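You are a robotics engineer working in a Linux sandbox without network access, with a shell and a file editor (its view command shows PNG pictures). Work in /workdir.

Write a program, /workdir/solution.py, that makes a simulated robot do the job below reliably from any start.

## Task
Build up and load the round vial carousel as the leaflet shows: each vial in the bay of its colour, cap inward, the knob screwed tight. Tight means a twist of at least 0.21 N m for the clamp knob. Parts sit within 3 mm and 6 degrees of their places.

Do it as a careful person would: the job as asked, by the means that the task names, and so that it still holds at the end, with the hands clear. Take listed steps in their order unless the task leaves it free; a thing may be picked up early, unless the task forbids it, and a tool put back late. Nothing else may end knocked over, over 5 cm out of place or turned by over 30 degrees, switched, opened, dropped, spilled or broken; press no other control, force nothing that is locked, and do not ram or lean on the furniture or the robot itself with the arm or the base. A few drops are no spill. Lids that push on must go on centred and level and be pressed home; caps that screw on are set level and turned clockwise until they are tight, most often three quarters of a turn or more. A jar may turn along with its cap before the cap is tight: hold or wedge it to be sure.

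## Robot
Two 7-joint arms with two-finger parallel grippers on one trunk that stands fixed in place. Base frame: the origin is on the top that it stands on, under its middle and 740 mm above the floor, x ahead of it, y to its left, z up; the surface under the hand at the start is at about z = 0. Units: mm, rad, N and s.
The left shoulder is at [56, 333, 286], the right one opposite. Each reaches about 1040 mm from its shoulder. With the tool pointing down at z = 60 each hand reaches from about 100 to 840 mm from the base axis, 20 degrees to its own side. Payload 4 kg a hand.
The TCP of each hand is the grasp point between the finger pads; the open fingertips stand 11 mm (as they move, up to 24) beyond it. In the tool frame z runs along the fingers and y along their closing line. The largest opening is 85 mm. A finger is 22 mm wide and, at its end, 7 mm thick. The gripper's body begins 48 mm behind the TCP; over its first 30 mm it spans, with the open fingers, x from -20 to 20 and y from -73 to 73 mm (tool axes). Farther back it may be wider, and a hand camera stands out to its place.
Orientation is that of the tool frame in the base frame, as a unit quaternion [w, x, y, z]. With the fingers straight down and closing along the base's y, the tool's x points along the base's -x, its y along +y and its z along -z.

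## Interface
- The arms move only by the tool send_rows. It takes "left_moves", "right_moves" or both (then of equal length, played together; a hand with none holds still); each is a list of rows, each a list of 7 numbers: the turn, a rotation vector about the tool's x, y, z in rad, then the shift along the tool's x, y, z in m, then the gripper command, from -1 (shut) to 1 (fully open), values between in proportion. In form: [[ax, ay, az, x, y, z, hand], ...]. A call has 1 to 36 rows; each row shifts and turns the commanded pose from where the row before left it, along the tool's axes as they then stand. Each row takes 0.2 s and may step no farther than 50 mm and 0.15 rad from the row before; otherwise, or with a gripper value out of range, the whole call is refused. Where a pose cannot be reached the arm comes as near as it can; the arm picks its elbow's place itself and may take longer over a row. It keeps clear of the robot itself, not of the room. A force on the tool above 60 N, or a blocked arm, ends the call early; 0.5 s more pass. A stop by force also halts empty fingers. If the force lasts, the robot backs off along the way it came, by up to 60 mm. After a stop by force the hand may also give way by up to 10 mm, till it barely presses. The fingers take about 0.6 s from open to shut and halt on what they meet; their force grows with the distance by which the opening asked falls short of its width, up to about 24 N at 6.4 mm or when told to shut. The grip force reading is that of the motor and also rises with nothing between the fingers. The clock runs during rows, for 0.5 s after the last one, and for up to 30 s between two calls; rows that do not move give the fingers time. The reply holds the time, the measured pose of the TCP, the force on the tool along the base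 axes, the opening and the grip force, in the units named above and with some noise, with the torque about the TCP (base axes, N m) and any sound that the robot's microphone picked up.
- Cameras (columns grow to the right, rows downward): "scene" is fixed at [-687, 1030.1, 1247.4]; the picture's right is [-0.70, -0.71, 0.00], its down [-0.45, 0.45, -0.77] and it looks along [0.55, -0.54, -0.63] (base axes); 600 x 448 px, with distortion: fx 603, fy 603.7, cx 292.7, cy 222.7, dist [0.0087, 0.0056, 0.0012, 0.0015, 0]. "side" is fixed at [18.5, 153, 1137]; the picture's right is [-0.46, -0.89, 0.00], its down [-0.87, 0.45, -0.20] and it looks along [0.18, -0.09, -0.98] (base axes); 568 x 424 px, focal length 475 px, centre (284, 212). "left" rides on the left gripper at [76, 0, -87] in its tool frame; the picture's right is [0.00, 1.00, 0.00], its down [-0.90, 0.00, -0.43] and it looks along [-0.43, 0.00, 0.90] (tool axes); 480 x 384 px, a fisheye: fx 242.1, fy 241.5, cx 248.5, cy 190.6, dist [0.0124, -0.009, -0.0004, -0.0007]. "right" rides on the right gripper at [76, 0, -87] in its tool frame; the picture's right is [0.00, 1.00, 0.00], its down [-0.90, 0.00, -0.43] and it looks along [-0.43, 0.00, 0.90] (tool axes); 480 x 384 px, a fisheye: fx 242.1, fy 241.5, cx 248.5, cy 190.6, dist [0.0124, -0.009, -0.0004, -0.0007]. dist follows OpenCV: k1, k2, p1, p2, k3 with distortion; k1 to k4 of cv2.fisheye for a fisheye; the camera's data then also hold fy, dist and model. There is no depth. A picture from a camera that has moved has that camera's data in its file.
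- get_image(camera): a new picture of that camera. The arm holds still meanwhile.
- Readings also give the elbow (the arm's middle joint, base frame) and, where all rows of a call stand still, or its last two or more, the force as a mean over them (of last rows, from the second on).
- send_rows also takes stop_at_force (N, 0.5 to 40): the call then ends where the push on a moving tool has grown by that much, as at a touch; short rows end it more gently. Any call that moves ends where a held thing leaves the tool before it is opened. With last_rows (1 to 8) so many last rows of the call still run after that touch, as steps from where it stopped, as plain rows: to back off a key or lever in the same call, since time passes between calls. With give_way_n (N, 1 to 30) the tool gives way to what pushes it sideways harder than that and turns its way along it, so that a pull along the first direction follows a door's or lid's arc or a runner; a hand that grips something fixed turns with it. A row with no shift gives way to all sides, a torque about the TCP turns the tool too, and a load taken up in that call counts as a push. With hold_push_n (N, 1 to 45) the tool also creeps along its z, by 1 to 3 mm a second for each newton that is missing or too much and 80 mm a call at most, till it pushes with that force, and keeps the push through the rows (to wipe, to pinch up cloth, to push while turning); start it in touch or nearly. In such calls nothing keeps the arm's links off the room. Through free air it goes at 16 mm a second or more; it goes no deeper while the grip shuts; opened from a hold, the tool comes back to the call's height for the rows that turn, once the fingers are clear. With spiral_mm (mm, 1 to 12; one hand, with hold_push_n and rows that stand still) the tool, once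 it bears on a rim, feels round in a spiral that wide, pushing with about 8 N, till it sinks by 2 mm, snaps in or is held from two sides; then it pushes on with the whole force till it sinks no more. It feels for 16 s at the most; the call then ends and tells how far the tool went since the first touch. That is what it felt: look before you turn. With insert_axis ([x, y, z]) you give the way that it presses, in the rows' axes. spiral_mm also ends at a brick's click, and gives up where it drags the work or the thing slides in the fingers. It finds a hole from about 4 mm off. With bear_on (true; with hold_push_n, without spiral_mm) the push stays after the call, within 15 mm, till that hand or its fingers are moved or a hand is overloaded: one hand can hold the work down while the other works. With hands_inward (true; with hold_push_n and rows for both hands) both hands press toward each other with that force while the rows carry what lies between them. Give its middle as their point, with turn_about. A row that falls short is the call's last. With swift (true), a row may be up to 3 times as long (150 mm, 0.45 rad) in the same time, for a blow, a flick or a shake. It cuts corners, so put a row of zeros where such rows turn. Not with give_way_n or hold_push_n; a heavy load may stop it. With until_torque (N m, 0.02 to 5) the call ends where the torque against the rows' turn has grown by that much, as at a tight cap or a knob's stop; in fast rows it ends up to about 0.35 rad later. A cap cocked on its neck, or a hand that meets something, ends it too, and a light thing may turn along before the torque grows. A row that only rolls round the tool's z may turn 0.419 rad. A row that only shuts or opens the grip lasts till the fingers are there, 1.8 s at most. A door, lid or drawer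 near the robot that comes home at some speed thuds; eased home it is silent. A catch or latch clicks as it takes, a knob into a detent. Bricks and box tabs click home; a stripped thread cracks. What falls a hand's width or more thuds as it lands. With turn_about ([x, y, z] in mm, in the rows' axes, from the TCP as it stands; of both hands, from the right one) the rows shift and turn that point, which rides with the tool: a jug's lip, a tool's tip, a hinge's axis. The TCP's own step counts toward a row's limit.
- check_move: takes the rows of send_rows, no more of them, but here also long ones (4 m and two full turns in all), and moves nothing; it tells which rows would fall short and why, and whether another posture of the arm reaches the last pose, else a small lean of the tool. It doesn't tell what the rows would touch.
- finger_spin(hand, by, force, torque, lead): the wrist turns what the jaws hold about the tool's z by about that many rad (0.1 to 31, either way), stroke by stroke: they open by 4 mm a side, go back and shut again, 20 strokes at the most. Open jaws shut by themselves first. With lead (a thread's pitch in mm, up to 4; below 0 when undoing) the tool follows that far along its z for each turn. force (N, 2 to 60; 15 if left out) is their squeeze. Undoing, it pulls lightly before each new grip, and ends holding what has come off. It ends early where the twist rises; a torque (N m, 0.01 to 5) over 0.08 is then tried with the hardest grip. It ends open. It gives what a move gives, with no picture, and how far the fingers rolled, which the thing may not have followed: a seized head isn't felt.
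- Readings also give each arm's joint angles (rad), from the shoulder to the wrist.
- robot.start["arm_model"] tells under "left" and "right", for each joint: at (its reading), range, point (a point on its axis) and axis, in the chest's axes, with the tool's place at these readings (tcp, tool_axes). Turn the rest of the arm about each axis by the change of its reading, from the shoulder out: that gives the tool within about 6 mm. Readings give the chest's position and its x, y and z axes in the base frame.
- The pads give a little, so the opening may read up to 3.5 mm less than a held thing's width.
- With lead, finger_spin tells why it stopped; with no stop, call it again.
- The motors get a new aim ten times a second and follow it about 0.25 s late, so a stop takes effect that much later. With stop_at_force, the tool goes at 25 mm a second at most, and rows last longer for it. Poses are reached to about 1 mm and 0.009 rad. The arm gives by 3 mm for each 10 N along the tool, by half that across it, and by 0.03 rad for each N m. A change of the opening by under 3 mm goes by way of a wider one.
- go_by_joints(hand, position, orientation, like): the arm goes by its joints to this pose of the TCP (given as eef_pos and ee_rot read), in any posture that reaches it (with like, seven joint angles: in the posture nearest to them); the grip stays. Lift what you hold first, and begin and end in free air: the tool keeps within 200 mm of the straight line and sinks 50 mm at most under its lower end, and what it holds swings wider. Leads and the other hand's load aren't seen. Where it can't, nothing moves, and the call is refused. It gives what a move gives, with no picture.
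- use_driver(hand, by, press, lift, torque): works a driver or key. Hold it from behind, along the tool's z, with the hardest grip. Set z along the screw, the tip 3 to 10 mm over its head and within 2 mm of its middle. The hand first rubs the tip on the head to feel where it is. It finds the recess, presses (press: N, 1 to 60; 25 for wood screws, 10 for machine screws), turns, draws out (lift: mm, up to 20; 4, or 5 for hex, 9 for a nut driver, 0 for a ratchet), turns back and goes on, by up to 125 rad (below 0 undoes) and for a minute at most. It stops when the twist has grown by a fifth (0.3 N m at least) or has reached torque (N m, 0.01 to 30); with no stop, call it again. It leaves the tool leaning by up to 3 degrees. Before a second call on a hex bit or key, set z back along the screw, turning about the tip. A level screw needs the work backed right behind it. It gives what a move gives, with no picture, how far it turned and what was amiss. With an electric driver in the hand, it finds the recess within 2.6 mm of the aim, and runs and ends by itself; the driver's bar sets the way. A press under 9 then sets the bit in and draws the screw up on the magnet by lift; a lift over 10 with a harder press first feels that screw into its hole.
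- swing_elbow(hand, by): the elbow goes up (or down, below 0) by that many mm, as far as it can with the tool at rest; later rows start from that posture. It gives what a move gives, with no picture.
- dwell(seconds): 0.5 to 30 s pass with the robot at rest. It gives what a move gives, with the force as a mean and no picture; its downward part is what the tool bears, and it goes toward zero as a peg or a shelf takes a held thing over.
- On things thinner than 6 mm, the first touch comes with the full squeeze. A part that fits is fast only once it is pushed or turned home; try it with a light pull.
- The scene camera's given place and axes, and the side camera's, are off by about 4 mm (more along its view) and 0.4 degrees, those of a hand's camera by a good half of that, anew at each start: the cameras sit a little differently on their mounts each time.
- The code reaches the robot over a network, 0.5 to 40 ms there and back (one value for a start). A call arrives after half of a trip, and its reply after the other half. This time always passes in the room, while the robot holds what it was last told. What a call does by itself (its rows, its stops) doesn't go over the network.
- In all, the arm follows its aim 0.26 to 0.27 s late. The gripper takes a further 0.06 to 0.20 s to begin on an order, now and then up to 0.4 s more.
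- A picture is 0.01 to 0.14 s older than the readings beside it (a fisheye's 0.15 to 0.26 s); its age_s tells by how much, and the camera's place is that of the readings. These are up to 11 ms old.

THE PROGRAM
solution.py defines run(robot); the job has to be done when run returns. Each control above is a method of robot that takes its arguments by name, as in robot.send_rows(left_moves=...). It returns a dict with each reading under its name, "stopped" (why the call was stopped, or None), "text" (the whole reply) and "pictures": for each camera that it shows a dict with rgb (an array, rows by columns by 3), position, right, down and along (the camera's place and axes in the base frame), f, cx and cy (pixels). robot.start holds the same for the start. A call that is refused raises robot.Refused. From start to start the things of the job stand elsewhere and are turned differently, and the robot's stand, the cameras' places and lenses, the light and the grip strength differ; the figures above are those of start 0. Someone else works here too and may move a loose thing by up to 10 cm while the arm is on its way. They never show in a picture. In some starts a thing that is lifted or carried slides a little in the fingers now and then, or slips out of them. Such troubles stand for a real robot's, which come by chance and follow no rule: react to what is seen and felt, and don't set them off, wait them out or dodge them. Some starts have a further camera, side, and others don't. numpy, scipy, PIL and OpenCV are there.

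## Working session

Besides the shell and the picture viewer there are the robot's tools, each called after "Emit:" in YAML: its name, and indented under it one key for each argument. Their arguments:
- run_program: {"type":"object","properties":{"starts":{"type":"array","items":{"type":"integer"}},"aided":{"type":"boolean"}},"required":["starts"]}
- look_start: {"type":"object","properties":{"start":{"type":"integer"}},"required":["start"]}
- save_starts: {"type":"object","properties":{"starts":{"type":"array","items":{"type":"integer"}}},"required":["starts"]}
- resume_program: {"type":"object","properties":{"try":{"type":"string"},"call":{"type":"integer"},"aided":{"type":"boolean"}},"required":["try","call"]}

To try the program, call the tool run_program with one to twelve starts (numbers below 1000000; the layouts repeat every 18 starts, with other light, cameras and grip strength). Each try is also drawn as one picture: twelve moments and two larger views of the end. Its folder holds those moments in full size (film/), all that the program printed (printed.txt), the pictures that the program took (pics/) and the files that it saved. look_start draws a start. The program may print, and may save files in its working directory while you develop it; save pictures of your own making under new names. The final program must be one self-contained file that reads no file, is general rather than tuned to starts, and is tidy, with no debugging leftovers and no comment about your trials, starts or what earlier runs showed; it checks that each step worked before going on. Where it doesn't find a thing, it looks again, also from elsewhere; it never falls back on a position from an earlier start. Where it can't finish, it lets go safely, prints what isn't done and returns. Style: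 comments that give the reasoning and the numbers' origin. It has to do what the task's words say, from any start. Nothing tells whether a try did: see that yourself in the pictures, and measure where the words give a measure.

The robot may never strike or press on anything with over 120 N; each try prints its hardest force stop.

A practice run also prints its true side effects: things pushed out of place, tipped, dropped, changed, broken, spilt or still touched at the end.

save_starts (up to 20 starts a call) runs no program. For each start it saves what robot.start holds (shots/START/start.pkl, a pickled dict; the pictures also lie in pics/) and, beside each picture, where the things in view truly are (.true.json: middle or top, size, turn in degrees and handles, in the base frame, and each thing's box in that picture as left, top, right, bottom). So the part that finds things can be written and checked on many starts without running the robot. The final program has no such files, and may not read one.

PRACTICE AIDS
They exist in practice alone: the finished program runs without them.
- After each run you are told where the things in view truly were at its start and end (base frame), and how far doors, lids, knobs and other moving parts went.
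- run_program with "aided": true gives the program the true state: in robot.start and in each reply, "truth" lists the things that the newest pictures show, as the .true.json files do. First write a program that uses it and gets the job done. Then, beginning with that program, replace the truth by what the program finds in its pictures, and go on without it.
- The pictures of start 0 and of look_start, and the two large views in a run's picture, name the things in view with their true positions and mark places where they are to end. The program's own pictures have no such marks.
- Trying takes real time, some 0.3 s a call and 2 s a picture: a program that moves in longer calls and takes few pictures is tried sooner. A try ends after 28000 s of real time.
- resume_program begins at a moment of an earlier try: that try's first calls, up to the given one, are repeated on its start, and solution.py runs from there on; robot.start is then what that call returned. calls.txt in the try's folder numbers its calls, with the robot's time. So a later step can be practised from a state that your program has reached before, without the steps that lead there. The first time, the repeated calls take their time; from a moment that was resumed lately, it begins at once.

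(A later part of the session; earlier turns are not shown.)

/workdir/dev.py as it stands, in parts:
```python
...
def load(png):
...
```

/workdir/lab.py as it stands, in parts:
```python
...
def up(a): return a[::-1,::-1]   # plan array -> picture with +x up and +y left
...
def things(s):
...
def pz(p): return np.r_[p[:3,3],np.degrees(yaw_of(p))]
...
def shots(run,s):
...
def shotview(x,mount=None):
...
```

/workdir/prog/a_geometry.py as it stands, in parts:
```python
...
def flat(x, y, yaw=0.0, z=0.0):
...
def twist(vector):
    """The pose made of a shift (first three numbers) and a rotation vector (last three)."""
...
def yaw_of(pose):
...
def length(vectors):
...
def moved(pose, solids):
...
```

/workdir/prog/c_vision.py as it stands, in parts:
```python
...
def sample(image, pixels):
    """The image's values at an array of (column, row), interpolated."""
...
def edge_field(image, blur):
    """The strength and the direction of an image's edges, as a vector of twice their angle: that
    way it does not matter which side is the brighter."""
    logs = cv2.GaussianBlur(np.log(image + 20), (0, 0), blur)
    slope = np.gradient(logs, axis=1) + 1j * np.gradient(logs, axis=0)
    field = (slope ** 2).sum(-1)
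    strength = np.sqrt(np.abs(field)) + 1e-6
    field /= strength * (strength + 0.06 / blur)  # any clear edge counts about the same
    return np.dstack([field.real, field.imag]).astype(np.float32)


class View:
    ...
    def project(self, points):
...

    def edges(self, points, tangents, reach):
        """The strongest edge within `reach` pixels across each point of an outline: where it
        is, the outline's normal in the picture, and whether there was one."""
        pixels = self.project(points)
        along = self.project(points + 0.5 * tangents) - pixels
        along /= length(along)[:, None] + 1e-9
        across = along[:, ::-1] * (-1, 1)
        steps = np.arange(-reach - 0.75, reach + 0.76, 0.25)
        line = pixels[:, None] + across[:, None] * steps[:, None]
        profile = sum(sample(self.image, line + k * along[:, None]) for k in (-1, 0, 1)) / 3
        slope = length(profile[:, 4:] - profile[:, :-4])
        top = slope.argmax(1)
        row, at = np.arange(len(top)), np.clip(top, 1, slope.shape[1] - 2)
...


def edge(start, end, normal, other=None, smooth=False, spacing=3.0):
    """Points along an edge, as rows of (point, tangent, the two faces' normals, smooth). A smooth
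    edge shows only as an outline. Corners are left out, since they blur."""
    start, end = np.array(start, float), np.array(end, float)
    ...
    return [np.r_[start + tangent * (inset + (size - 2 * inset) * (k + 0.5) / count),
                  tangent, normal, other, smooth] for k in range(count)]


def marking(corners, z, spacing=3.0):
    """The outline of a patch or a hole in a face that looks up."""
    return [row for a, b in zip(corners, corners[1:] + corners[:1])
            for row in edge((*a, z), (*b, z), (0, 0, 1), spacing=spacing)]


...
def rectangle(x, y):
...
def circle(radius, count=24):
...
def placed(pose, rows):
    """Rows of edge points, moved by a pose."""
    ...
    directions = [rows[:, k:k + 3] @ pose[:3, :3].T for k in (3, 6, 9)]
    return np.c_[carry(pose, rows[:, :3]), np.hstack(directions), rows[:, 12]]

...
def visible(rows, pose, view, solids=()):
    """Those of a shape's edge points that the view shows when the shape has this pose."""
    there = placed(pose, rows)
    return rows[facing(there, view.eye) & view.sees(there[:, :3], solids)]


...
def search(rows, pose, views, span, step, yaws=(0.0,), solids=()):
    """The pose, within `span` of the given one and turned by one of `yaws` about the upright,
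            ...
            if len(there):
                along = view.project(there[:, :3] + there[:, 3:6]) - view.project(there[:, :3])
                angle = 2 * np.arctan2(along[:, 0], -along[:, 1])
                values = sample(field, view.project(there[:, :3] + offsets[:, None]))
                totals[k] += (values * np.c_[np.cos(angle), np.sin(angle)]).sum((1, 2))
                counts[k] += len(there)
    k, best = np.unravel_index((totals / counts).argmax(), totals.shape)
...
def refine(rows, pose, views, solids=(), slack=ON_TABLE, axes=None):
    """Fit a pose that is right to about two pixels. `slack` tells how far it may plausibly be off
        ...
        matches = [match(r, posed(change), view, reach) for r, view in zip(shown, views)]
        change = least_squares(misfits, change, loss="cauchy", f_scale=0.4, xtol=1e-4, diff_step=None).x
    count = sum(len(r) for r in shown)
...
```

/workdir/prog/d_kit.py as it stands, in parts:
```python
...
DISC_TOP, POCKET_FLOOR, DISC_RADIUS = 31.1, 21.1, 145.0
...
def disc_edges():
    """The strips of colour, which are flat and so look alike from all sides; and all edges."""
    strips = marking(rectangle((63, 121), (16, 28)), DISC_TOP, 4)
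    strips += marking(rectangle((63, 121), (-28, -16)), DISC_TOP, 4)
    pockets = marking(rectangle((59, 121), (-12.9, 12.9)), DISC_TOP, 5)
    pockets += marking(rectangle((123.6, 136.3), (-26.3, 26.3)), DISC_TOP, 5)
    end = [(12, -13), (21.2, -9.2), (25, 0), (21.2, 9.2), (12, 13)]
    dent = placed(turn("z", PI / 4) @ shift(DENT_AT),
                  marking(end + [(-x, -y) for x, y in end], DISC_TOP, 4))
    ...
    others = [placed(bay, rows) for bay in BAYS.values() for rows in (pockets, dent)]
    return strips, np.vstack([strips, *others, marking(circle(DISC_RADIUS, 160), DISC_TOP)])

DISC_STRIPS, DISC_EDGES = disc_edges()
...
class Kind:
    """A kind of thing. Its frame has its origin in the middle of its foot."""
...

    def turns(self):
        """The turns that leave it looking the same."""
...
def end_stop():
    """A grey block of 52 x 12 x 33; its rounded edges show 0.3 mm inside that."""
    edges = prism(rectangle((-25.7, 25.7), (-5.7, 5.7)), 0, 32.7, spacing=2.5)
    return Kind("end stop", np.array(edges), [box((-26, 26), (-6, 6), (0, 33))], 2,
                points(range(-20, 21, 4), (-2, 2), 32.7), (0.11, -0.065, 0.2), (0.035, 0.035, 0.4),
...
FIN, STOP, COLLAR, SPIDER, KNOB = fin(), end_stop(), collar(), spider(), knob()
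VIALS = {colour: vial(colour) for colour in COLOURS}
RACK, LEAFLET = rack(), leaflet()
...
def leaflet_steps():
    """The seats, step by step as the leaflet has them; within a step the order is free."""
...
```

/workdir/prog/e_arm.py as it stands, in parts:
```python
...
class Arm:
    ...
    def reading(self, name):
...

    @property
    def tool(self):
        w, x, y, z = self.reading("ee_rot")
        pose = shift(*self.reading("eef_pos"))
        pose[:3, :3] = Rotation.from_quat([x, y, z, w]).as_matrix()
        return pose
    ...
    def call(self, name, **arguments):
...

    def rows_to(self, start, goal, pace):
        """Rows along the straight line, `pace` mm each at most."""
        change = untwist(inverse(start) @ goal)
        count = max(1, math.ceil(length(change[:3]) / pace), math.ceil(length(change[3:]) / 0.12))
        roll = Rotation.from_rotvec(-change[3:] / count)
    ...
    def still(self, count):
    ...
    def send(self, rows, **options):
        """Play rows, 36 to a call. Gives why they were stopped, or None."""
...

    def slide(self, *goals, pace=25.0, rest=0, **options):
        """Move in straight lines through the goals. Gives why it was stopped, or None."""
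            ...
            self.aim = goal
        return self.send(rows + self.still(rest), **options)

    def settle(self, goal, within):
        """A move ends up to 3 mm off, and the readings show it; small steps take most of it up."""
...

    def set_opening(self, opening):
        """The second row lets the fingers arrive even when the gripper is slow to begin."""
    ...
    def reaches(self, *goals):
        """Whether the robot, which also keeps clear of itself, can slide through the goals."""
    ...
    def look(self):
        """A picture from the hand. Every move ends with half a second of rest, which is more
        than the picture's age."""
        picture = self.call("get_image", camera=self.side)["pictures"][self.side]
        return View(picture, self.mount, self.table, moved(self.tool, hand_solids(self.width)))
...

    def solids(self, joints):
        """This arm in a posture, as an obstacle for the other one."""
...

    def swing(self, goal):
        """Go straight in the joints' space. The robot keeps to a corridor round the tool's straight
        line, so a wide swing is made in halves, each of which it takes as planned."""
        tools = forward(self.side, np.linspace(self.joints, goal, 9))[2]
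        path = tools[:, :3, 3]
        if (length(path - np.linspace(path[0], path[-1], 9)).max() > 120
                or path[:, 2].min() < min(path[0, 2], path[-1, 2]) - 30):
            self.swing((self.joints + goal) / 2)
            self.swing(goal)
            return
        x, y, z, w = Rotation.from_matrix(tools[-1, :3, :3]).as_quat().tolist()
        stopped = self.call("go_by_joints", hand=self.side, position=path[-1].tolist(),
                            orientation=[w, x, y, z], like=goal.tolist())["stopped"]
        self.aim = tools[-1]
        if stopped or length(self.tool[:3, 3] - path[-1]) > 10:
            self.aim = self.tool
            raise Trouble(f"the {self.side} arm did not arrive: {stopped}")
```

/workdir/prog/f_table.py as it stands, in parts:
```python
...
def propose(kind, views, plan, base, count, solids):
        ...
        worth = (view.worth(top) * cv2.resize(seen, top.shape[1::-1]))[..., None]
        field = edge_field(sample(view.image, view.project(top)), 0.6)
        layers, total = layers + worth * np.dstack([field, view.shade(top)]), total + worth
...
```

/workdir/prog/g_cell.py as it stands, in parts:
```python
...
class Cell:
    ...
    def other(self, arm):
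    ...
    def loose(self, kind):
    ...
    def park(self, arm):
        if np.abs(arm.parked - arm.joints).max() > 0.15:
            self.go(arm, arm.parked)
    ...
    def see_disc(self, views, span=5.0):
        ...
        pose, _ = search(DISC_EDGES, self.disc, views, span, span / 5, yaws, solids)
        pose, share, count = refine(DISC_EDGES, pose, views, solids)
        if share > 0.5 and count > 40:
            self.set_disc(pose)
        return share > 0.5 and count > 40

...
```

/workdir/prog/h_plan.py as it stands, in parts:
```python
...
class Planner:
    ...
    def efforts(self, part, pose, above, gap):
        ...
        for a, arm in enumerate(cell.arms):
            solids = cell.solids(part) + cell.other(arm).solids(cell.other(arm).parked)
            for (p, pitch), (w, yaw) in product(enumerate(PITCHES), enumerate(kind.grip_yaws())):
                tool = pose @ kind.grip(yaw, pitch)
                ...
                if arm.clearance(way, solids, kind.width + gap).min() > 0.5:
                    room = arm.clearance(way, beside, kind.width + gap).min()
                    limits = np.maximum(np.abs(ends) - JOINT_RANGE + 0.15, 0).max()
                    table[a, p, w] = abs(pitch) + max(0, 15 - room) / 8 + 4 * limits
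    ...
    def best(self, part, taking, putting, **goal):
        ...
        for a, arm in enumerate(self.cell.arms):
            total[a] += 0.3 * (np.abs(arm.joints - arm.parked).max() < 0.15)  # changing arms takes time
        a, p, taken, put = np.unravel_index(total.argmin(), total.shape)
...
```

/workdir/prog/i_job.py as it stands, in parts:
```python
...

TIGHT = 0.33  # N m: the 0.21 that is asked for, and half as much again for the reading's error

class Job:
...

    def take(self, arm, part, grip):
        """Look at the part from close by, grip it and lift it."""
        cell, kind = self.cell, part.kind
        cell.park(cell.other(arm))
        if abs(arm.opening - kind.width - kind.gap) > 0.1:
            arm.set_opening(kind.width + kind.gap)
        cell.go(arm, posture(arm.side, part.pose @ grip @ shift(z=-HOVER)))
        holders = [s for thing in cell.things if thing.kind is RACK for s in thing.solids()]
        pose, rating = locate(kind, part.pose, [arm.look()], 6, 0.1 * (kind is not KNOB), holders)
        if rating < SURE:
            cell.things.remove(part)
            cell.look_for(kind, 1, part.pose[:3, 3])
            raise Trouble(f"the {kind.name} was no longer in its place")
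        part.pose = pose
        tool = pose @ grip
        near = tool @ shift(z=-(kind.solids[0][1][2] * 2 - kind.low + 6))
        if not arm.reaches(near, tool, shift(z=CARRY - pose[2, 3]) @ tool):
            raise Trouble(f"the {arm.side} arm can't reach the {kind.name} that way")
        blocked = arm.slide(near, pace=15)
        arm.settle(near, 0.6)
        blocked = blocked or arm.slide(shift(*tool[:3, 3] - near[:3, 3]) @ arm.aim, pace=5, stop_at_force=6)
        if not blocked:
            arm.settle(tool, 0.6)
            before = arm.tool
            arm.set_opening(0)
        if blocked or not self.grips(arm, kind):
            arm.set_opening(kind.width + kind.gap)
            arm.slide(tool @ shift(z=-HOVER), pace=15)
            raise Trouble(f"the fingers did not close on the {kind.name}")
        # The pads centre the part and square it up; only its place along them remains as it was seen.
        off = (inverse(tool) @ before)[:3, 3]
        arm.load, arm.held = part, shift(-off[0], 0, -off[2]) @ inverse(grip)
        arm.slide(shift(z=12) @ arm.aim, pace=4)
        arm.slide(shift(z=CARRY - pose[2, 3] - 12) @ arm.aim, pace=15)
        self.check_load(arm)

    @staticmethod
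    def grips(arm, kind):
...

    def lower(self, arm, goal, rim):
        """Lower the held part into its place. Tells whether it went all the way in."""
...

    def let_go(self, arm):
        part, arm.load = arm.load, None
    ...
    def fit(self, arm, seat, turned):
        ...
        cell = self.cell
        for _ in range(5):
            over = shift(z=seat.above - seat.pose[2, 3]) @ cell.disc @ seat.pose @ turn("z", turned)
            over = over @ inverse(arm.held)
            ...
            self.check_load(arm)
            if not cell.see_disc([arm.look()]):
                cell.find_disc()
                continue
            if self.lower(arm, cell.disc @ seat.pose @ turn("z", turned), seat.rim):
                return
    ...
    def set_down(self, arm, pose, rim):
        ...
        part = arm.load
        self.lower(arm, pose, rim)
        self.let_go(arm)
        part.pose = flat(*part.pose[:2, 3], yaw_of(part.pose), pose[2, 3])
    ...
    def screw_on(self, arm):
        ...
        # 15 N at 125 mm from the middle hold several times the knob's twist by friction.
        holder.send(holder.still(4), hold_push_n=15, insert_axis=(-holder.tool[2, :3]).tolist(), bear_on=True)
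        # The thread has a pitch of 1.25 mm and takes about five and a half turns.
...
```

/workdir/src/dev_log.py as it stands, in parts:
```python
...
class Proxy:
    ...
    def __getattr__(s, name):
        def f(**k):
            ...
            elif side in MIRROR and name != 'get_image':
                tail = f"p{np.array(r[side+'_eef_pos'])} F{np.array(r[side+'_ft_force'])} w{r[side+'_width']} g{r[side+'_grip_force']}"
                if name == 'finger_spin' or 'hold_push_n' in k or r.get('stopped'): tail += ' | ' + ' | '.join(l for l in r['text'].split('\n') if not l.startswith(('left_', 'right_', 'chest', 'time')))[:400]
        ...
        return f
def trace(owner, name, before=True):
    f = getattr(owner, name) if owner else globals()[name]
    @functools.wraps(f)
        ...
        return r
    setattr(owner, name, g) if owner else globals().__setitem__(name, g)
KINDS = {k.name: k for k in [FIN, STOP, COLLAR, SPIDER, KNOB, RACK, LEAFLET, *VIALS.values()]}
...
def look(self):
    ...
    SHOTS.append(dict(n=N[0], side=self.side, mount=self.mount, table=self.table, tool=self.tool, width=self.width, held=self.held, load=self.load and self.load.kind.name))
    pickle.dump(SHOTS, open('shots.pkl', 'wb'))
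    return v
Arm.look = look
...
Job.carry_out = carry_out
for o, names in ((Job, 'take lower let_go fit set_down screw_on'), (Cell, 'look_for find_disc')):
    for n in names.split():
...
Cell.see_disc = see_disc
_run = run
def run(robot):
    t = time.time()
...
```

```bash
cd /workdir && python3 - <<'EOF'
import re
def sub(f,a,b,n=1):
    s=open(f).read(); assert s.count(a)>=1,(f,a); open(f,'w').write(s.replace(a,b) if n==0 else s.replace(a,b,n))
f='prog/c_vision.py'
sub(f,'''    """The strength and the direction of an image's edges, as a vector of twice their angle: that
    way it does not matter which side is the brighter."""
    logs = cv2.GaussianBlur(np.log(image + 20), (0, 0), blur)
    slope = np.gradient(logs, axis=1) + 1j * np.gradient(logs, axis=0)
    field = (slope ** 2).sum(-1)
    strength = np.sqrt(np.abs(field)) + 1e-6
    field /= strength * (strength + 0.06 / blur)  # any clear edge counts about the same
    return np.dstack([field.real, field.imag]).astype(np.float32)
''','''    """The strength and the direction of an image's edges, as two vectors. The first has twice
    their angle, so that it does not matter which side is the brighter; the second points to it."""
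    logs = cv2.GaussianBlur(np.log(image + 20), (0, 0), blur)
    slope = np.gradient(logs, axis=1) + 1j * np.gradient(logs, axis=0)
    field, rise = (slope ** 2).sum(-1), slope.sum(-1) / math.sqrt(3)
    strength = np.sqrt(np.abs(field)) + 1e-6
    scale = strength + 0.06 / blur  # any clear edge counts about the same
    field, rise = field / (strength * scale), rise / scale
    return np.dstack([field.real, field.imag, rise.real, rise.imag]).astype(np.float32)
''')
sub(f,'''    def edges(self, points, tangents, reach):
        """The strongest edge within `reach` pixels across each point of an outline: where it
        is, the outline's normal in the picture, and whether there was one."""
        pixels = self.project(points)
        along = self.project(points + 0.5 * tangents) - pixels
        along /= length(along)[:, None] + 1e-9
        across = along[:, ::-1] * (-1, 1)
''','''    def outline(self, rows):
        """Where edge points lie in the picture, and the direction to the right of their edges."""
        pixels = self.project(rows[:, :3])
        along = self.project(rows[:, :3] + 0.5 * rows[:, 3:6]) - pixels
        return pixels, along[:, ::-1] * (-1, 1) / (length(along)[:, None] + 1e-9)

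    def edges(self, rows, reach):
        """The strongest edge within `reach` pixels across each point of an outline: where it
        is, the outline's normal in the picture, and whether there was one."""
        pixels, across = self.outline(rows)
        along = across[:, ::-1] * (1, -1)
''')
sub(f,'''        slope = length(profile[:, 4:] - profile[:, :-4])
''','''        rise = profile[:, 4:] - profile[:, :-4]
        slope = length(rise) * (rise.sum(-1) * rows[:, 13:] >= 0)
''')
sub(f,'''def edge(start, end, normal, other=None, smooth=False, spacing=3.0):
    """Points along an edge, as rows of (point, tangent, the two faces' normals, smooth). A smooth
    edge shows only as an outline. Corners are left out, since they blur."""''','''def edge(start, end, normal, other=None, smooth=False, spacing=3.0, dark=0):
    """Points along an edge, as rows of (point, tangent, the two faces' normals, smooth, dark).
    A smooth edge shows only as an outline; `dark` is 1 or -1 where the edge's left or right side
    is known to be the darker. Corners are left out, since they blur."""''')
sub(f,"tangent, normal, other, smooth] for","tangent, normal, other, smooth, dark] for")
sub(f,'''def marking(corners, z, spacing=3.0):
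    """The outline of a patch or a hole in a face that looks up."""''','''def marking(corners, z, spacing=3.0, dark=0):
    """The outline, anticlockwise, of a patch or a hole in a face that looks up."""''')
sub(f,"edge((*a, z), (*b, z), (0, 0, 1), spacing=spacing)]","edge((*a, z), (*b, z), (0, 0, 1), spacing=spacing, dark=dark)]")
sub(f,"np.hstack(directions), rows[:, 12]]","np.hstack(directions), rows[:, 12:]]")
sub(f,'''    there = placed(pose, rows)
    pixels, across, found = view.edges(there[:, :3], there[:, 3:6], reach)
''','''    pixels, across, found = view.edges(placed(pose, rows), reach)
''')
sub(f,'''                along = view.project(there[:, :3] + there[:, 3:6]) - view.project(there[:, :3])
                angle = 2 * np.arctan2(along[:, 0], -along[:, 1])
                values = sample(field, view.project(there[:, :3] + offsets[:, None]))
                totals[k] += (values * np.c_[np.cos(angle), np.sin(angle)]).sum((1, 2))
''','''                across, dark = view.outline(there)[1], there[:, 13:]
                angle = 2 * np.arctan2(across[:, 1], across[:, 0])
                wanted = np.c_[np.c_[np.cos(angle), np.sin(angle)] * (dark == 0), across * dark]
                values = sample(field, view.project(there[:, :3] + offsets[:, None]))
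                totals[k] += (values * wanted).sum((1, 2))
''')
sub(f,", xtol=1e-4, diff_step=None)",", xtol=1e-4)")
f='prog/d_kit.py'
sub(f,'''    """The strips of colour, which are flat and so look alike from all sides; and all edges."""
    strips = marking(rectangle((63, 121), (16, 28)), DISC_TOP, 4)
    strips += marking(rectangle((63, 121), (-28, -16)), DISC_TOP, 4)
    pockets = marking(rectangle((59, 121), (-12.9, 12.9)), DISC_TOP, 5)
    pockets += marking(rectangle((123.6, 136.3), (-26.3, 26.3)), DISC_TOP, 5)
''','''    """The strips of colour, which are flat and so look alike from all sides; and all edges.
    Many of these run only 3 mm apart, and are told apart by which side is the bright disc."""
    strips = marking(rectangle((63, 121), (16, 28)), DISC_TOP, 4, dark=1)
    strips += marking(rectangle((63, 121), (-28, -16)), DISC_TOP, 4, dark=1)
    pockets = marking(rectangle((59, 121), (-12.9, 12.9)), DISC_TOP, 5, dark=1)
    pockets += marking(rectangle((123.6, 136.3), (-26.3, 26.3)), DISC_TOP, 5, dark=1)
''')
sub(f,"marking(circle(DISC_RADIUS, 160), DISC_TOP)])","marking(circle(DISC_RADIUS, 160), DISC_TOP, dark=-1)])")
f='prog/f_table.py'
sub(f,"field = edge_field(sample(view.image, view.project(top)), 0.6)","field = edge_field(sample(view.image, view.project(top)), 0.6)[..., :2]")
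f='prog/g_cell.py'
sub(f,'''        pose, share, count = refine(DISC_EDGES, pose, views, solids)
        if share > 0.5 and count > 40:
            self.set_disc(pose)
''','''        # The arm's own height is off by up to 1 mm, which must not pass for a shift of the disc.
        pose, share, count = refine(DISC_EDGES, pose, views, solids, slack=(3, 3, 0.7, 0, 0, 0.1))
        if share > 0.5 and count > 40:
            self.set_disc(flat(*pose[:2, 3], yaw_of(pose)))
''')
EOF
cat > t16.py <<'EOF'
from lab import *
S=np.array([1,1,1,1e3,1e3,1e3]); sh=shots(17,0)
M={'left':twist(np.array([-1.06,-4.08,1.82,-3.92,0.63,-3.67])/S),'right':twist(np.array([2.39,-2.55,2.27,-4.27,1.23,2.85])/S)}
st=pickle.load(open('runs/017_start0/states.pkl','rb')); seats=sum(leaflet_steps(),[]);K={k.name:k for k in [FIN,STOP,COLLAR,SPIDER,KNOB,RACK,LEAFLET,*VIALS.values()]}
for l in open('runs/017_start0/log.txt').read().split('\n'):
    if l.startswith('   #'): prev=l if 'get_image' not in l else prev; n=int(l.split()[0][1:])
    if 'see_disc' in l and n>200:
        v=np.array(l.split('[')[1].strip(']').split(),float); d=flat(v[0],v[1],np.radians(v[3])); x=sh[n]; V=shotview(x,M[x['side']])
        s=st[max(k for k in st if k<=n)]
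        sol=[q for _,_,k in s['things'] if k is not None for q in moved(d@seats[k].pose,seats[k].kind.solids)]+(moved(x['tool']@x['held'],K[x['load']].solids) if x['load'] else [])
        p0,sc=search(DISC_EDGES,d,[V],5,1,np.linspace(-.05,.05,11),sol)
        p,share,c=refine(DISC_EDGES,p0,[V],sol,slack=(3,3,.7,0,0,.1))
        print(n,x['side'][0],prev.split()[2][:4],x['load'],v,pz(p0),pz(p),round(sc,2),round(share,2),c,round(pz(x['tool'])[3]))
EOF
python3 t16.py
```

```text
216 r go_b fin [354.5  62.5   0.    1.3] [353.5  62.5   0.    1.3] [353.68  62.25   0.09   1.1 ] 0.69 1.0 491 2
226 r send None [354.9  64.6   0.    1.8] [353.9   63.6    0.     1.23] [353.74  64.01   1.33   1.47] 0.65 0.99 501 1
238 r go_b fin [354.   64.3   0.    1.7] [354.   63.3   0.    1.7] [353.59  63.79   0.68   1.48] 0.7 0.99 260 92
248 r send None [352.7  62.3   0.    1.4] [352.7  61.3   0.    1.4] [351.97  62.17   1.64   1.24] 0.67 0.98 273 92
261 r go_b fin [353.9  62.2   0.    1.3] [352.9  62.2   0.    1.3] [353.44  62.01  -0.85   1.13] 0.67 1.0 459 1
271 r send None [354.4  61.6   0.    3.1] [353.4  61.6   0.    3.1] [353.73  61.13   0.46   2.89] 0.68 1.0 480 2
285 r go_b fin [354.7  63.1   0.    3.1] [354.7  63.1   0.    3.1] [354.36  62.58   0.02   2.9 ] 0.7 0.97 248 93
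295 r send None [354.   62.5   0.    3.4] [354.   61.5   0.    3.4] [353.73  62.09   0.37   3.17] 0.67 0.98 312 93
308 r go_b end stop [355.1  59.2   0.    3.3] [355.1  60.2   0.    3.3] [354.95  60.31  -0.57   3.16] 0.68 0.98 371 -87
316 r send None [353.1  61.8   0.    3.3] [353.1  62.8   0.    3.3] [353.96  62.55   1.15   3.13] 0.67 0.99 474 -87
330 r go_b end stop [352.9  62.6   0.    3.3] [353.9  62.6   0.    3.3] [353.96  62.52   0.07   3.18] 0.69 0.98 363 -177
340 r send None [352.9  63.3   0.    3.8] [353.9  62.3   0.    3.8] [353.36  61.69   1.65   3.59] 0.61 0.98 472 -177
356 r go_b end stop [354.9  61.9   0.    3.6] [353.9   61.9    0.     3.03] [354.23  62.12   1.15   3.2 ] 0.59 0.93 374 4
365 r send None [354.1  60.1   0.    3.6] [353.1   61.1    0.     3.03] [354.11  61.72   1.95   3.41] 0.53 0.96 417 3
383 l go_b end stop [351.7  60.3   0.    3.2] [351.7  60.3   0.    3.2] [351.78  61.34  -0.67   3.44] 0.54 0.92 345 -86
393 l send None [352.8  61.2   0.    3. ] [352.8  62.2   0.    3. ] [352.4   61.29   0.76   3.1 ] 0.55 0.88 394 -86
408 l go_b purple vial [353.3  62.1   0.    3. ] [353.3  62.1   0.    3. ] [353.02  61.77  -0.27   3.14] 0.68 0.99 152 3
417 l send None [353.1  62.4   0.    3. ] [353.1  62.4   0.    3. ] [353.09  62.04   1.62   3.12] 0.6 0.98 217 3
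429 l go_b teal vial [352.1  62.3   0.    3. ] [352.1  62.3   0.    3. ] [352.37  62.1   -0.13   3.11] 0.64 0.9 150 93
436 l send None [352.2  62.6   0.    3. ] [352.2  62.6   0.    3. ] [352.58  62.39   1.79   3.09] 0.58 0.87 210 93
451 l go_b pink vial [352.3  61.1   0.    3.1] [352.3  61.1   0.    3.1] [352.39  61.43   0.76   3.12] 0.6 0.97 152 -177
460 l send None [352.   61.2   0.    3.3] [352.   61.2   0.    3.3] [352.02  61.46   0.87   3.4 ] 0.61 0.92 189 -177
474 l go_b orange vial [353.4  61.    0.    3.2] [353.4  60.    0.    3.2] [353.04  61.05   1.11   3.45] 0.56 0.88 151 -87
482 l send orange vial [352.8  61.5   0.    3.3] [352.8  60.5   0.    3.3] [352.47  61.63   1.58   3.44] 0.54 0.87 171 -87
489 l send None [352.5  61.    0.    3.6] [352.5  61.    0.    3.6] [352.15  61.15   1.31   3.74] 0.6 0.92 178 -85
501 l go_b collar [351.3  61.3   0.    3.6] [351.3  61.3   0.    3.6] [351.47  61.47  -0.72   3.72] 0.6 0.97 230 -176
510 l send None [352.   60.8   0.    3.6] [352.   60.8   0.    3.6] [351.79  61.1    1.67   3.73] 0.55 0.97 275 -176
524 r go_b spider [352.5  61.9   0.    3.9] [353.5  61.9   0.    3.9] [353.19  61.89  -0.6    3.7 ] 0.61 0.96 227 -176
533 r send None [353.1  61.3   0.    3.9] [354.1  61.3   0.    3.9] [353.76  61.31   1.1    3.71] 0.61 0.99 307 -176
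551 r go_b knob [354.2  62.2   0.    3.7] [355.2  62.2   0.    3.7] [354.88  62.16  -0.37   3.5 ] 0.6 0.93 233 -176
572 r send None [353.2  62.1   0.    3.1] [353.2  62.1   0.    3.1] [352.95  62.31   1.38   2.96] 0.61 0.98 351 -30
```

```bash
cd /workdir && cat > ed.py <<'EOF'
def sub(f,a,b,n=1):
    f='/workdir/prog/'+f if '/' not in f else f
    s=open(f).read(); assert s.count(a)>=1,(f,a); open(f,'w').write(s.replace(a,b) if n==0 else s.replace(a,b,n))
def cut(f,a,b,new):
    """replace from the start of a up to (not including) b"""
    f='/workdir/prog/'+f if '/' not in f else f
    s=open(f).read(); i=s.index(a); j=s.index(b,i+1) if b else len(s); open(f,'w').write(s[:i]+new+s[j:])
EOF
python3 - <<'EOF'
from ed import *
f='e_arm.py'
cut(f,'    def settle(','    def set_opening','''    def press(self, force, goal=None, **options):
        """Push straight down with a force, and meanwhile creep to a goal, whatever its height.
        The push needs two rows to build up, and the force is averaged over the last three."""
        goal = self.aim if goal is None else shift(z=self.aim[2, 3] - goal[2, 3]) @ goal
        rows = self.still(2) + self.rows_to(self.aim, goal, 0.4, 0.02) + self.still(3)
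        self.aim = goal
        self.send(rows, hold_push_n=force, insert_axis=(-self.tool[2, :3]).tolist(), **options)
        self.aim = self.tool if options else shift(z=self.tool[2, 3] - self.aim[2, 3]) @ self.aim

''')
sub(f,'''    def rows_to(self, start, goal, pace):
        """Rows along the straight line, `pace` mm each at most."""''','''    def rows_to(self, start, goal, pace, angle=0.12):
        """Rows along the straight line, each of at most `pace` mm and `angle` rad."""''')
sub(f,"length(change[3:]) / 0.12","length(change[3:]) / angle")
sub(f,'''        """A picture from the hand. Every move ends with half a second of rest, which is more
        than the picture's age."""
''','''        """A picture from the hand. It is up to 0.26 s old, and a move's last 2 mm take about as
        long as the rest that ends it, so the arm rests some more."""
        self.call("dwell", seconds=0.6)
''')
sub(f,'''    def slide(self, *goals, pace=25.0, rest=0, **options):''','''    def slide(self, *goals, pace=25.0, **options):''')
sub(f,"self.send(rows + self.still(rest), **options)","self.send(rows, **options)")
sub(f,'''    def solids(self, joints):''','''    @property
    def is_parked(self):
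        return length(self.tool[:3, 3] - forward(self.side, self.parked)[2][:3, 3]) < 15

    def solids(self, joints):''')
cut(f,'    def swing(',None,'''    def swing(self, goal):
        """Go straight in the joints' space. The robot keeps to a corridor round the tool's straight
        line, so a wide swing is made in halves, each of which it takes as planned. So is one that
        it refuses; a short one that it refuses is made by rows."""
        tools = forward(self.side, np.linspace(self.joints, goal, 9))[2]
        path, halfway = tools[:, :3, 3], (self.joints + goal) / 2
        x, y, z, w = Rotation.from_matrix(tools[-1, :3, :3]).as_quat().tolist()
        reply = None
        if (length(path - np.linspace(path[0], path[-1], 9)).max() < 120
                and path[:, 2].min() > min(path[0, 2], path[-1, 2]) - 30):
            with attempt():
                reply = self.call("go_by_joints", hand=self.side, position=path[-1].tolist(),
                                  orientation=[w, x, y, z], like=goal.tolist())
                self.aim = tools[-1]
        if not reply and np.abs(goal - halfway).max() > 0.25:
            self.swing(halfway)
            self.swing(goal)
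            return
        stopped = reply["stopped"] if reply else self.slide(*tools[2::2], pace=15)
        if stopped or length(self.tool[:3, 3] - path[-1]) > 10:
            self.aim = self.tool
            raise Trouble(f"the {self.side} arm did not arrive: {stopped}")


''')
sub('g_cell.py',"if np.abs(arm.parked - arm.joints).max() > 0.15:","if not arm.is_parked:")
f='h_plan.py'
sub(f,"0.3 * (np.abs(arm.joints - arm.parked).max() < 0.15)","0.3 * arm.is_parked")
sub(f,'''            solids = cell.solids(part) + cell.other(arm).solids(cell.other(arm).parked)
''','''            other = cell.other(arm).solids(cell.other(arm).parked)
            solids = cell.solids(part) + other
''')
sub(f,'''                    room = arm.clearance(way, beside, kind.width + gap).min()
''','''                    room = min(arm.clearance(way, beside, kind.width + gap).min(),
                               arm.clearance(way, other, kind.width + gap).min() / 3)
''')
f='d_kit.py'
sub(f,'''    """A grey block of 52 x 12 x 33; its rounded edges show 0.3 mm inside that."""
    edges = prism(rectangle((-25.7, 25.7), (-5.7, 5.7)), 0, 32.7, spacing=2.5)
    return Kind("end stop", np.array(edges),''','''    """A grey block of 52 x 12 x 33; its rounded edges show 0.3 mm inside that. The short edges
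    of its top count three times."""
    edges = np.array(prism(rectangle((-25.7, 25.7), (-5.7, 5.7)), 0, 32.7, spacing=2.5))
    edges = np.vstack([edges] + [edges[(np.abs(edges[:, 4]) > 0.9) & (edges[:, 2] > 30)]] * 2)
    return Kind("end stop", edges,''')
f='i_job.py'
cut(f,'    def take(','    @staticmethod','''    def take(self, arm, part, grip):
        """Look at the part from close by, grip it and lift it."""
        cell, kind = self.cell, part.kind
        cell.park(cell.other(arm))
        if abs(arm.opening - kind.width - kind.gap) > 0.1:
            arm.set_opening(kind.width + kind.gap)
        cell.go(arm, posture(arm.side, part.pose @ grip @ shift(z=-HOVER)))
        holders = [s for thing in cell.things if thing.kind is RACK for s in thing.solids()]
        views = [arm.look()]
        pose, rating = locate(kind, part.pose, views, 6, 0.1 * (kind is not KNOB), holders)
        if rating < SURE:
            cell.things.remove(part)
            cell.look_for(kind, 1, part.pose[:3, 3])
            raise Trouble(f"the {kind.name} was no longer in its place")
        # A second look, with the fingertips just over the part, is from another angle.
        near = pose @ grip @ shift(z=kind.low - kind.height - 10)
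        if not arm.reaches(near, pose @ grip, shift(z=CARRY - pose[2, 3]) @ pose @ grip):
            raise Trouble(f"the {arm.side} arm can't reach the {kind.name} that way")
        blocked = arm.slide(near, pace=12)
        part.pose, _ = locate(kind, pose, views + [arm.look()], 5, 0, holders)
        tool = part.pose @ grip
        blocked = blocked or arm.slide(tool @ shift(z=kind.low - kind.height - 4), tool, pace=4, stop_at_force=6)
        if not blocked:
            arm.set_opening(0)
        if blocked or not self.grips(arm, kind):
            arm.set_opening(kind.width + kind.gap)
            arm.slide(tool @ shift(z=-HOVER), pace=15)
            raise Trouble(f"the fingers did not close on the {kind.name}")
        # The pads centre the part and square it up; only its place along them remains as it was seen.
        off = (inverse(tool) @ arm.tool)[:3, 3]
        arm.load, arm.held = part, shift(-off[0], 0, -off[2]) @ inverse(grip)
        arm.slide(shift(z=12) @ arm.aim, pace=4)
        arm.slide(shift(z=CARRY - pose[2, 3] - 12) @ arm.aim, pace=12)
        self.check_load(arm)

''')
cut(f,'    def lower(','    def let_go','''    def touch_down(self, arm, pose, depth):
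        """Lower the held part through a pose till it touches something, `depth` below it at most."""
        tool = pose @ inverse(arm.held)
        arm.slide(shift(z=arm.aim[2, 3] - tool[2, 3]) @ tool, pace=3)
        if not arm.slide(shift(z=9) @ tool, pace=5, stop_at_force=5):  # it may have slid down in the fingers
            arm.slide(shift(z=-depth) @ tool, pace=1.5, stop_at_force=3.5)
        arm.press(LIGHT)
        self.check_load(arm)

    @staticmethod
    def scrape(arm, way, distance):
        """Draw the part over the face that it rests on, till it drops or meets a wall."""
        start = arm.tool[2, 3]
        for _ in range(math.ceil(distance / 0.8)):
            arm.press(LIGHT, shift(*0.8 * way) @ arm.aim)
            if arm.tool[2, 3] < start - 1.8 or np.dot(arm.reading("ft_force"), way) < -1.3 * LIGHT:
                return True
        return False

    def slot_in(self, arm, goal, rim):
        """Put a fin or an end stop into its slot, corner first.

        The slots leave 0.3 mm a side, less than the arm's scatter. So the part is tipped till one
        corner is 4.5 mm the lower, and that is set down beside the slot and short of its end. Drawn
        across, the corner drops in; drawn along, the other one follows.
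        """
        half = arm.load.kind.solids[0][1][0]
        corner, tip = shift(half), turn("y", 4.5 / (2 * half))
        along = goal[:3, 0]
        across = goal[:3, 1] * np.sign((self.cell.disc[:3, 3] - goal[:3, 3]) @ goal[:3, 1])
        start = shift(*-2 * across - 2.5 * along + (0, 0, rim - goal[2, 3])) @ goal
        self.touch_down(arm, start @ corner @ tip @ inverse(corner), 8)
        # The touch tells how far the part has slid down in the fingers.
        slid = (arm.tool @ arm.held @ corner)[2, 3] - rim
        if slid > 9:
            return False
        arm.held = inverse(arm.tool) @ shift(z=-max(slid, -1.5)) @ arm.tool @ arm.held
        if (slid < -3 or self.scrape(arm, across, 4.5)) and self.scrape(arm, along, 6.5):
            pivot = arm.held @ corner
            arm.press(LIGHT, arm.aim @ pivot @ inverse(tip) @ inverse(pivot))
            arm.press(FIRM)
        return (arm.tool @ arm.held)[2, 3] < goal[2, 3] + 2.5

    def lay_in(self, arm, goal):
        """Lay a vial into its pocket, which is 2 mm longer. Its cap is set on the pocket's inner
        rim, where there is room to err, and it is drawn outwards till the cap drops by 2.8 mm."""
        self.touch_down(arm, goal @ shift(2.5), 4)
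        return (arm.tool @ arm.held)[2, 3] < goal[2, 3] + 10 and self.scrape(arm, -goal[:3, 0], 7)

    def put_over(self, arm, goal, rim):
        """Put the collar or the spider over the post, or the knob on its stud."""
        def height():
            return (arm.tool @ arm.held)[2, 3]

        self.touch_down(arm, shift(z=rim - goal[2, 3]) @ goal, rim - goal[2, 3] + 3)
        if rim - 2 < height() < rim + 9:
            arm.press(FIRM, spiral_mm=3)
        elif height() < rim:
            arm.press(FIRM)
        return height() < min(goal[2, 3] + 7, rim - 2)

    def lower(self, arm, goal, rim):
        """Lower the held part into its place. Tells whether it went all the way in."""
        if arm.load.kind in (FIN, STOP):
            return self.slot_in(arm, goal, rim)
        return self.lay_in(arm, goal) if arm.load.kind in VIALS.values() else self.put_over(arm, goal, rim)

''')
sub(f,'''TIGHT = 0.33 ''','''LIGHT, FIRM = 4.0, 7.0  # N: to feel with, and to push home; the loose disc moves at about 8 N sideways
TIGHT = 0.33 ''')
sub(f,'''        for _ in range(5):
            over''','''        for _ in range(2):
            over''')
sub(f,'''            if not cell.see_disc([arm.look()]):
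                cell.find_disc()
                continue
''','''            if not cell.see_disc([arm.look()]):
                cell.find_disc()
                continue
''')
sub(f,'''        self.lower(arm, pose, rim)
        self.let_go(arm)''','''        if part.kind is FIN:
            self.slot_in(arm, pose, rim)
        else:
            self.touch_down(arm, pose, 4)
        self.let_go(arm)''')
sub(f,'''        holder.send(holder.still(4), hold_push_n=15, insert_axis=(-holder.tool[2, :3]).tolist(), bear_on=True)''','''        holder.press(15, bear_on=True)''')
f='d_kit.py'
sub(f,'''    def turns(self):''','''    @property
    def height(self):
        return self.edges[:, 2].max()

    def turns(self):''')
f='/workdir/src/dev_log.py'
sub(f,"'take lower let_go fit set_down screw_on'","'take lower let_go fit set_down screw_on scrape'")
sub(f,"def trace(owner, name, before=True):\n    f = getattr(owner, name) if owner else globals()[name]","def trace(owner, name, before=True):\n    f = getattr(owner, name) if owner else globals()[name]; static = owner and isinstance(owner.__dict__.get(name), staticmethod)")
sub(f,"setattr(owner, name, g) if","setattr(owner, name, staticmethod(g) if static else g) if")
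sub(f,'''w{r[side+'_width']} g''','''T{np.array(r[side+'_wrist_torque'])*100} w{r[side+'_width']} g''')
sub(f,'''    pickle.dump(SHOTS, open('shots.pkl', 'wb'))
''','''    truth = self.readings.get('truth'); SHOTS[-1]['truth'] = truth
    if truth and self.load:
        k = self.load.kind; P = self.tool @ self.held; c = (P @ [0, 0, k.height / 2, 1])[:3]
        T = truth['things'] if isinstance(truth, dict) else truth
        t = min(T, key=lambda t: length(np.array(t['centre']) - c), default=None)
        if t and length(np.array(t['centre']) - c) < 25: log('  HELD', k.name, 'off', (np.array(t['centre']) - c) @ P[:3, :3], 'tilt', t.get('tilt'), 'yaw', round(t['yaw'] - pz(P)[3]) % 90)
    pickle.dump(SHOTS, open('shots.pkl', 'wb'))
''')
sub(f,'''_run = run
''','''_check = Job.check_load
def check_load(self, arm):
    try: _check(self, arm)
    except Trouble:
        for v in self.cell.views_of(arm.tool[:3, 3] * (1, 1, 0)): pass
        log('DROP', [(t['name'], t['centre'], t['yaw'], t.get('tilt')) for t in (arm.readings.get('truth') or []) if t.get('tilt')])
        raise
Job.check_load = check_load
def do_step(self, number):
    seats, later = self.steps[number], sum(self.steps[number + 1:], []); troubles = 0
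    while troubles < 6:
        opened = [s for s in self.open_seats(seats) if self.cell.loose(s.kind)]
        if not opened: return
        move = None; troubles += 1
        try:
            for arm in self.cell.arms:
                if arm.load: self.check_load(arm); self.set_down(arm, arm.load.pose, arm.load.pose[2, 3] + 9 * (arm.load.kind is FIN))
            move = self.planner.next_move(opened, later); self.carry_out(move); troubles = 0
        except Trouble as trouble:
            print(f"Trouble: {trouble}")
            if move: self.planner.failed(move)
Job.do_step = do_step
_run = run
''')
EOF
sed -i 's/| grep -v "get_image\\|check_move"/| grep -v "get_image\\|check_move\\|dwell"/' lg.sh; ./build.sh src/dev_log.py; python3 -c "
import pickle;o,v,d=pickle.load(open('runs/018_start0/noise.pkl','rb'));print(str(v[0][5])[:400])"; python3 -m pyflakes solution.py 2>&1 | head
```

```text
1776 solution.py
[{'name': 'bay fin', 'centre': [232.0, 361.0, 22.0], 'size': [72.0, 3.0, 34.0], 'yaw': -91.0, 'tilt': 0, 'foot_top_z': [5.0, 39.0]}, {'name': 'bay fin', 'centre': [266.0, 360.0, 22.0], 'size': [72.0, 3.0, 34.0], 'yaw': -91.0, 'tilt': 0, 'foot_top_z': [5.0, 39.0]}, {'name': 'bay fin', 'centre': [300.0, 360.0, 22.0], 'size': [72.0, 3.0, 34.0], 'yaw': -91.0, 'tilt': 0, 'foot_top_z': [5.0, 39.0]}, {'n
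python3.13: No module named pyflakes
```

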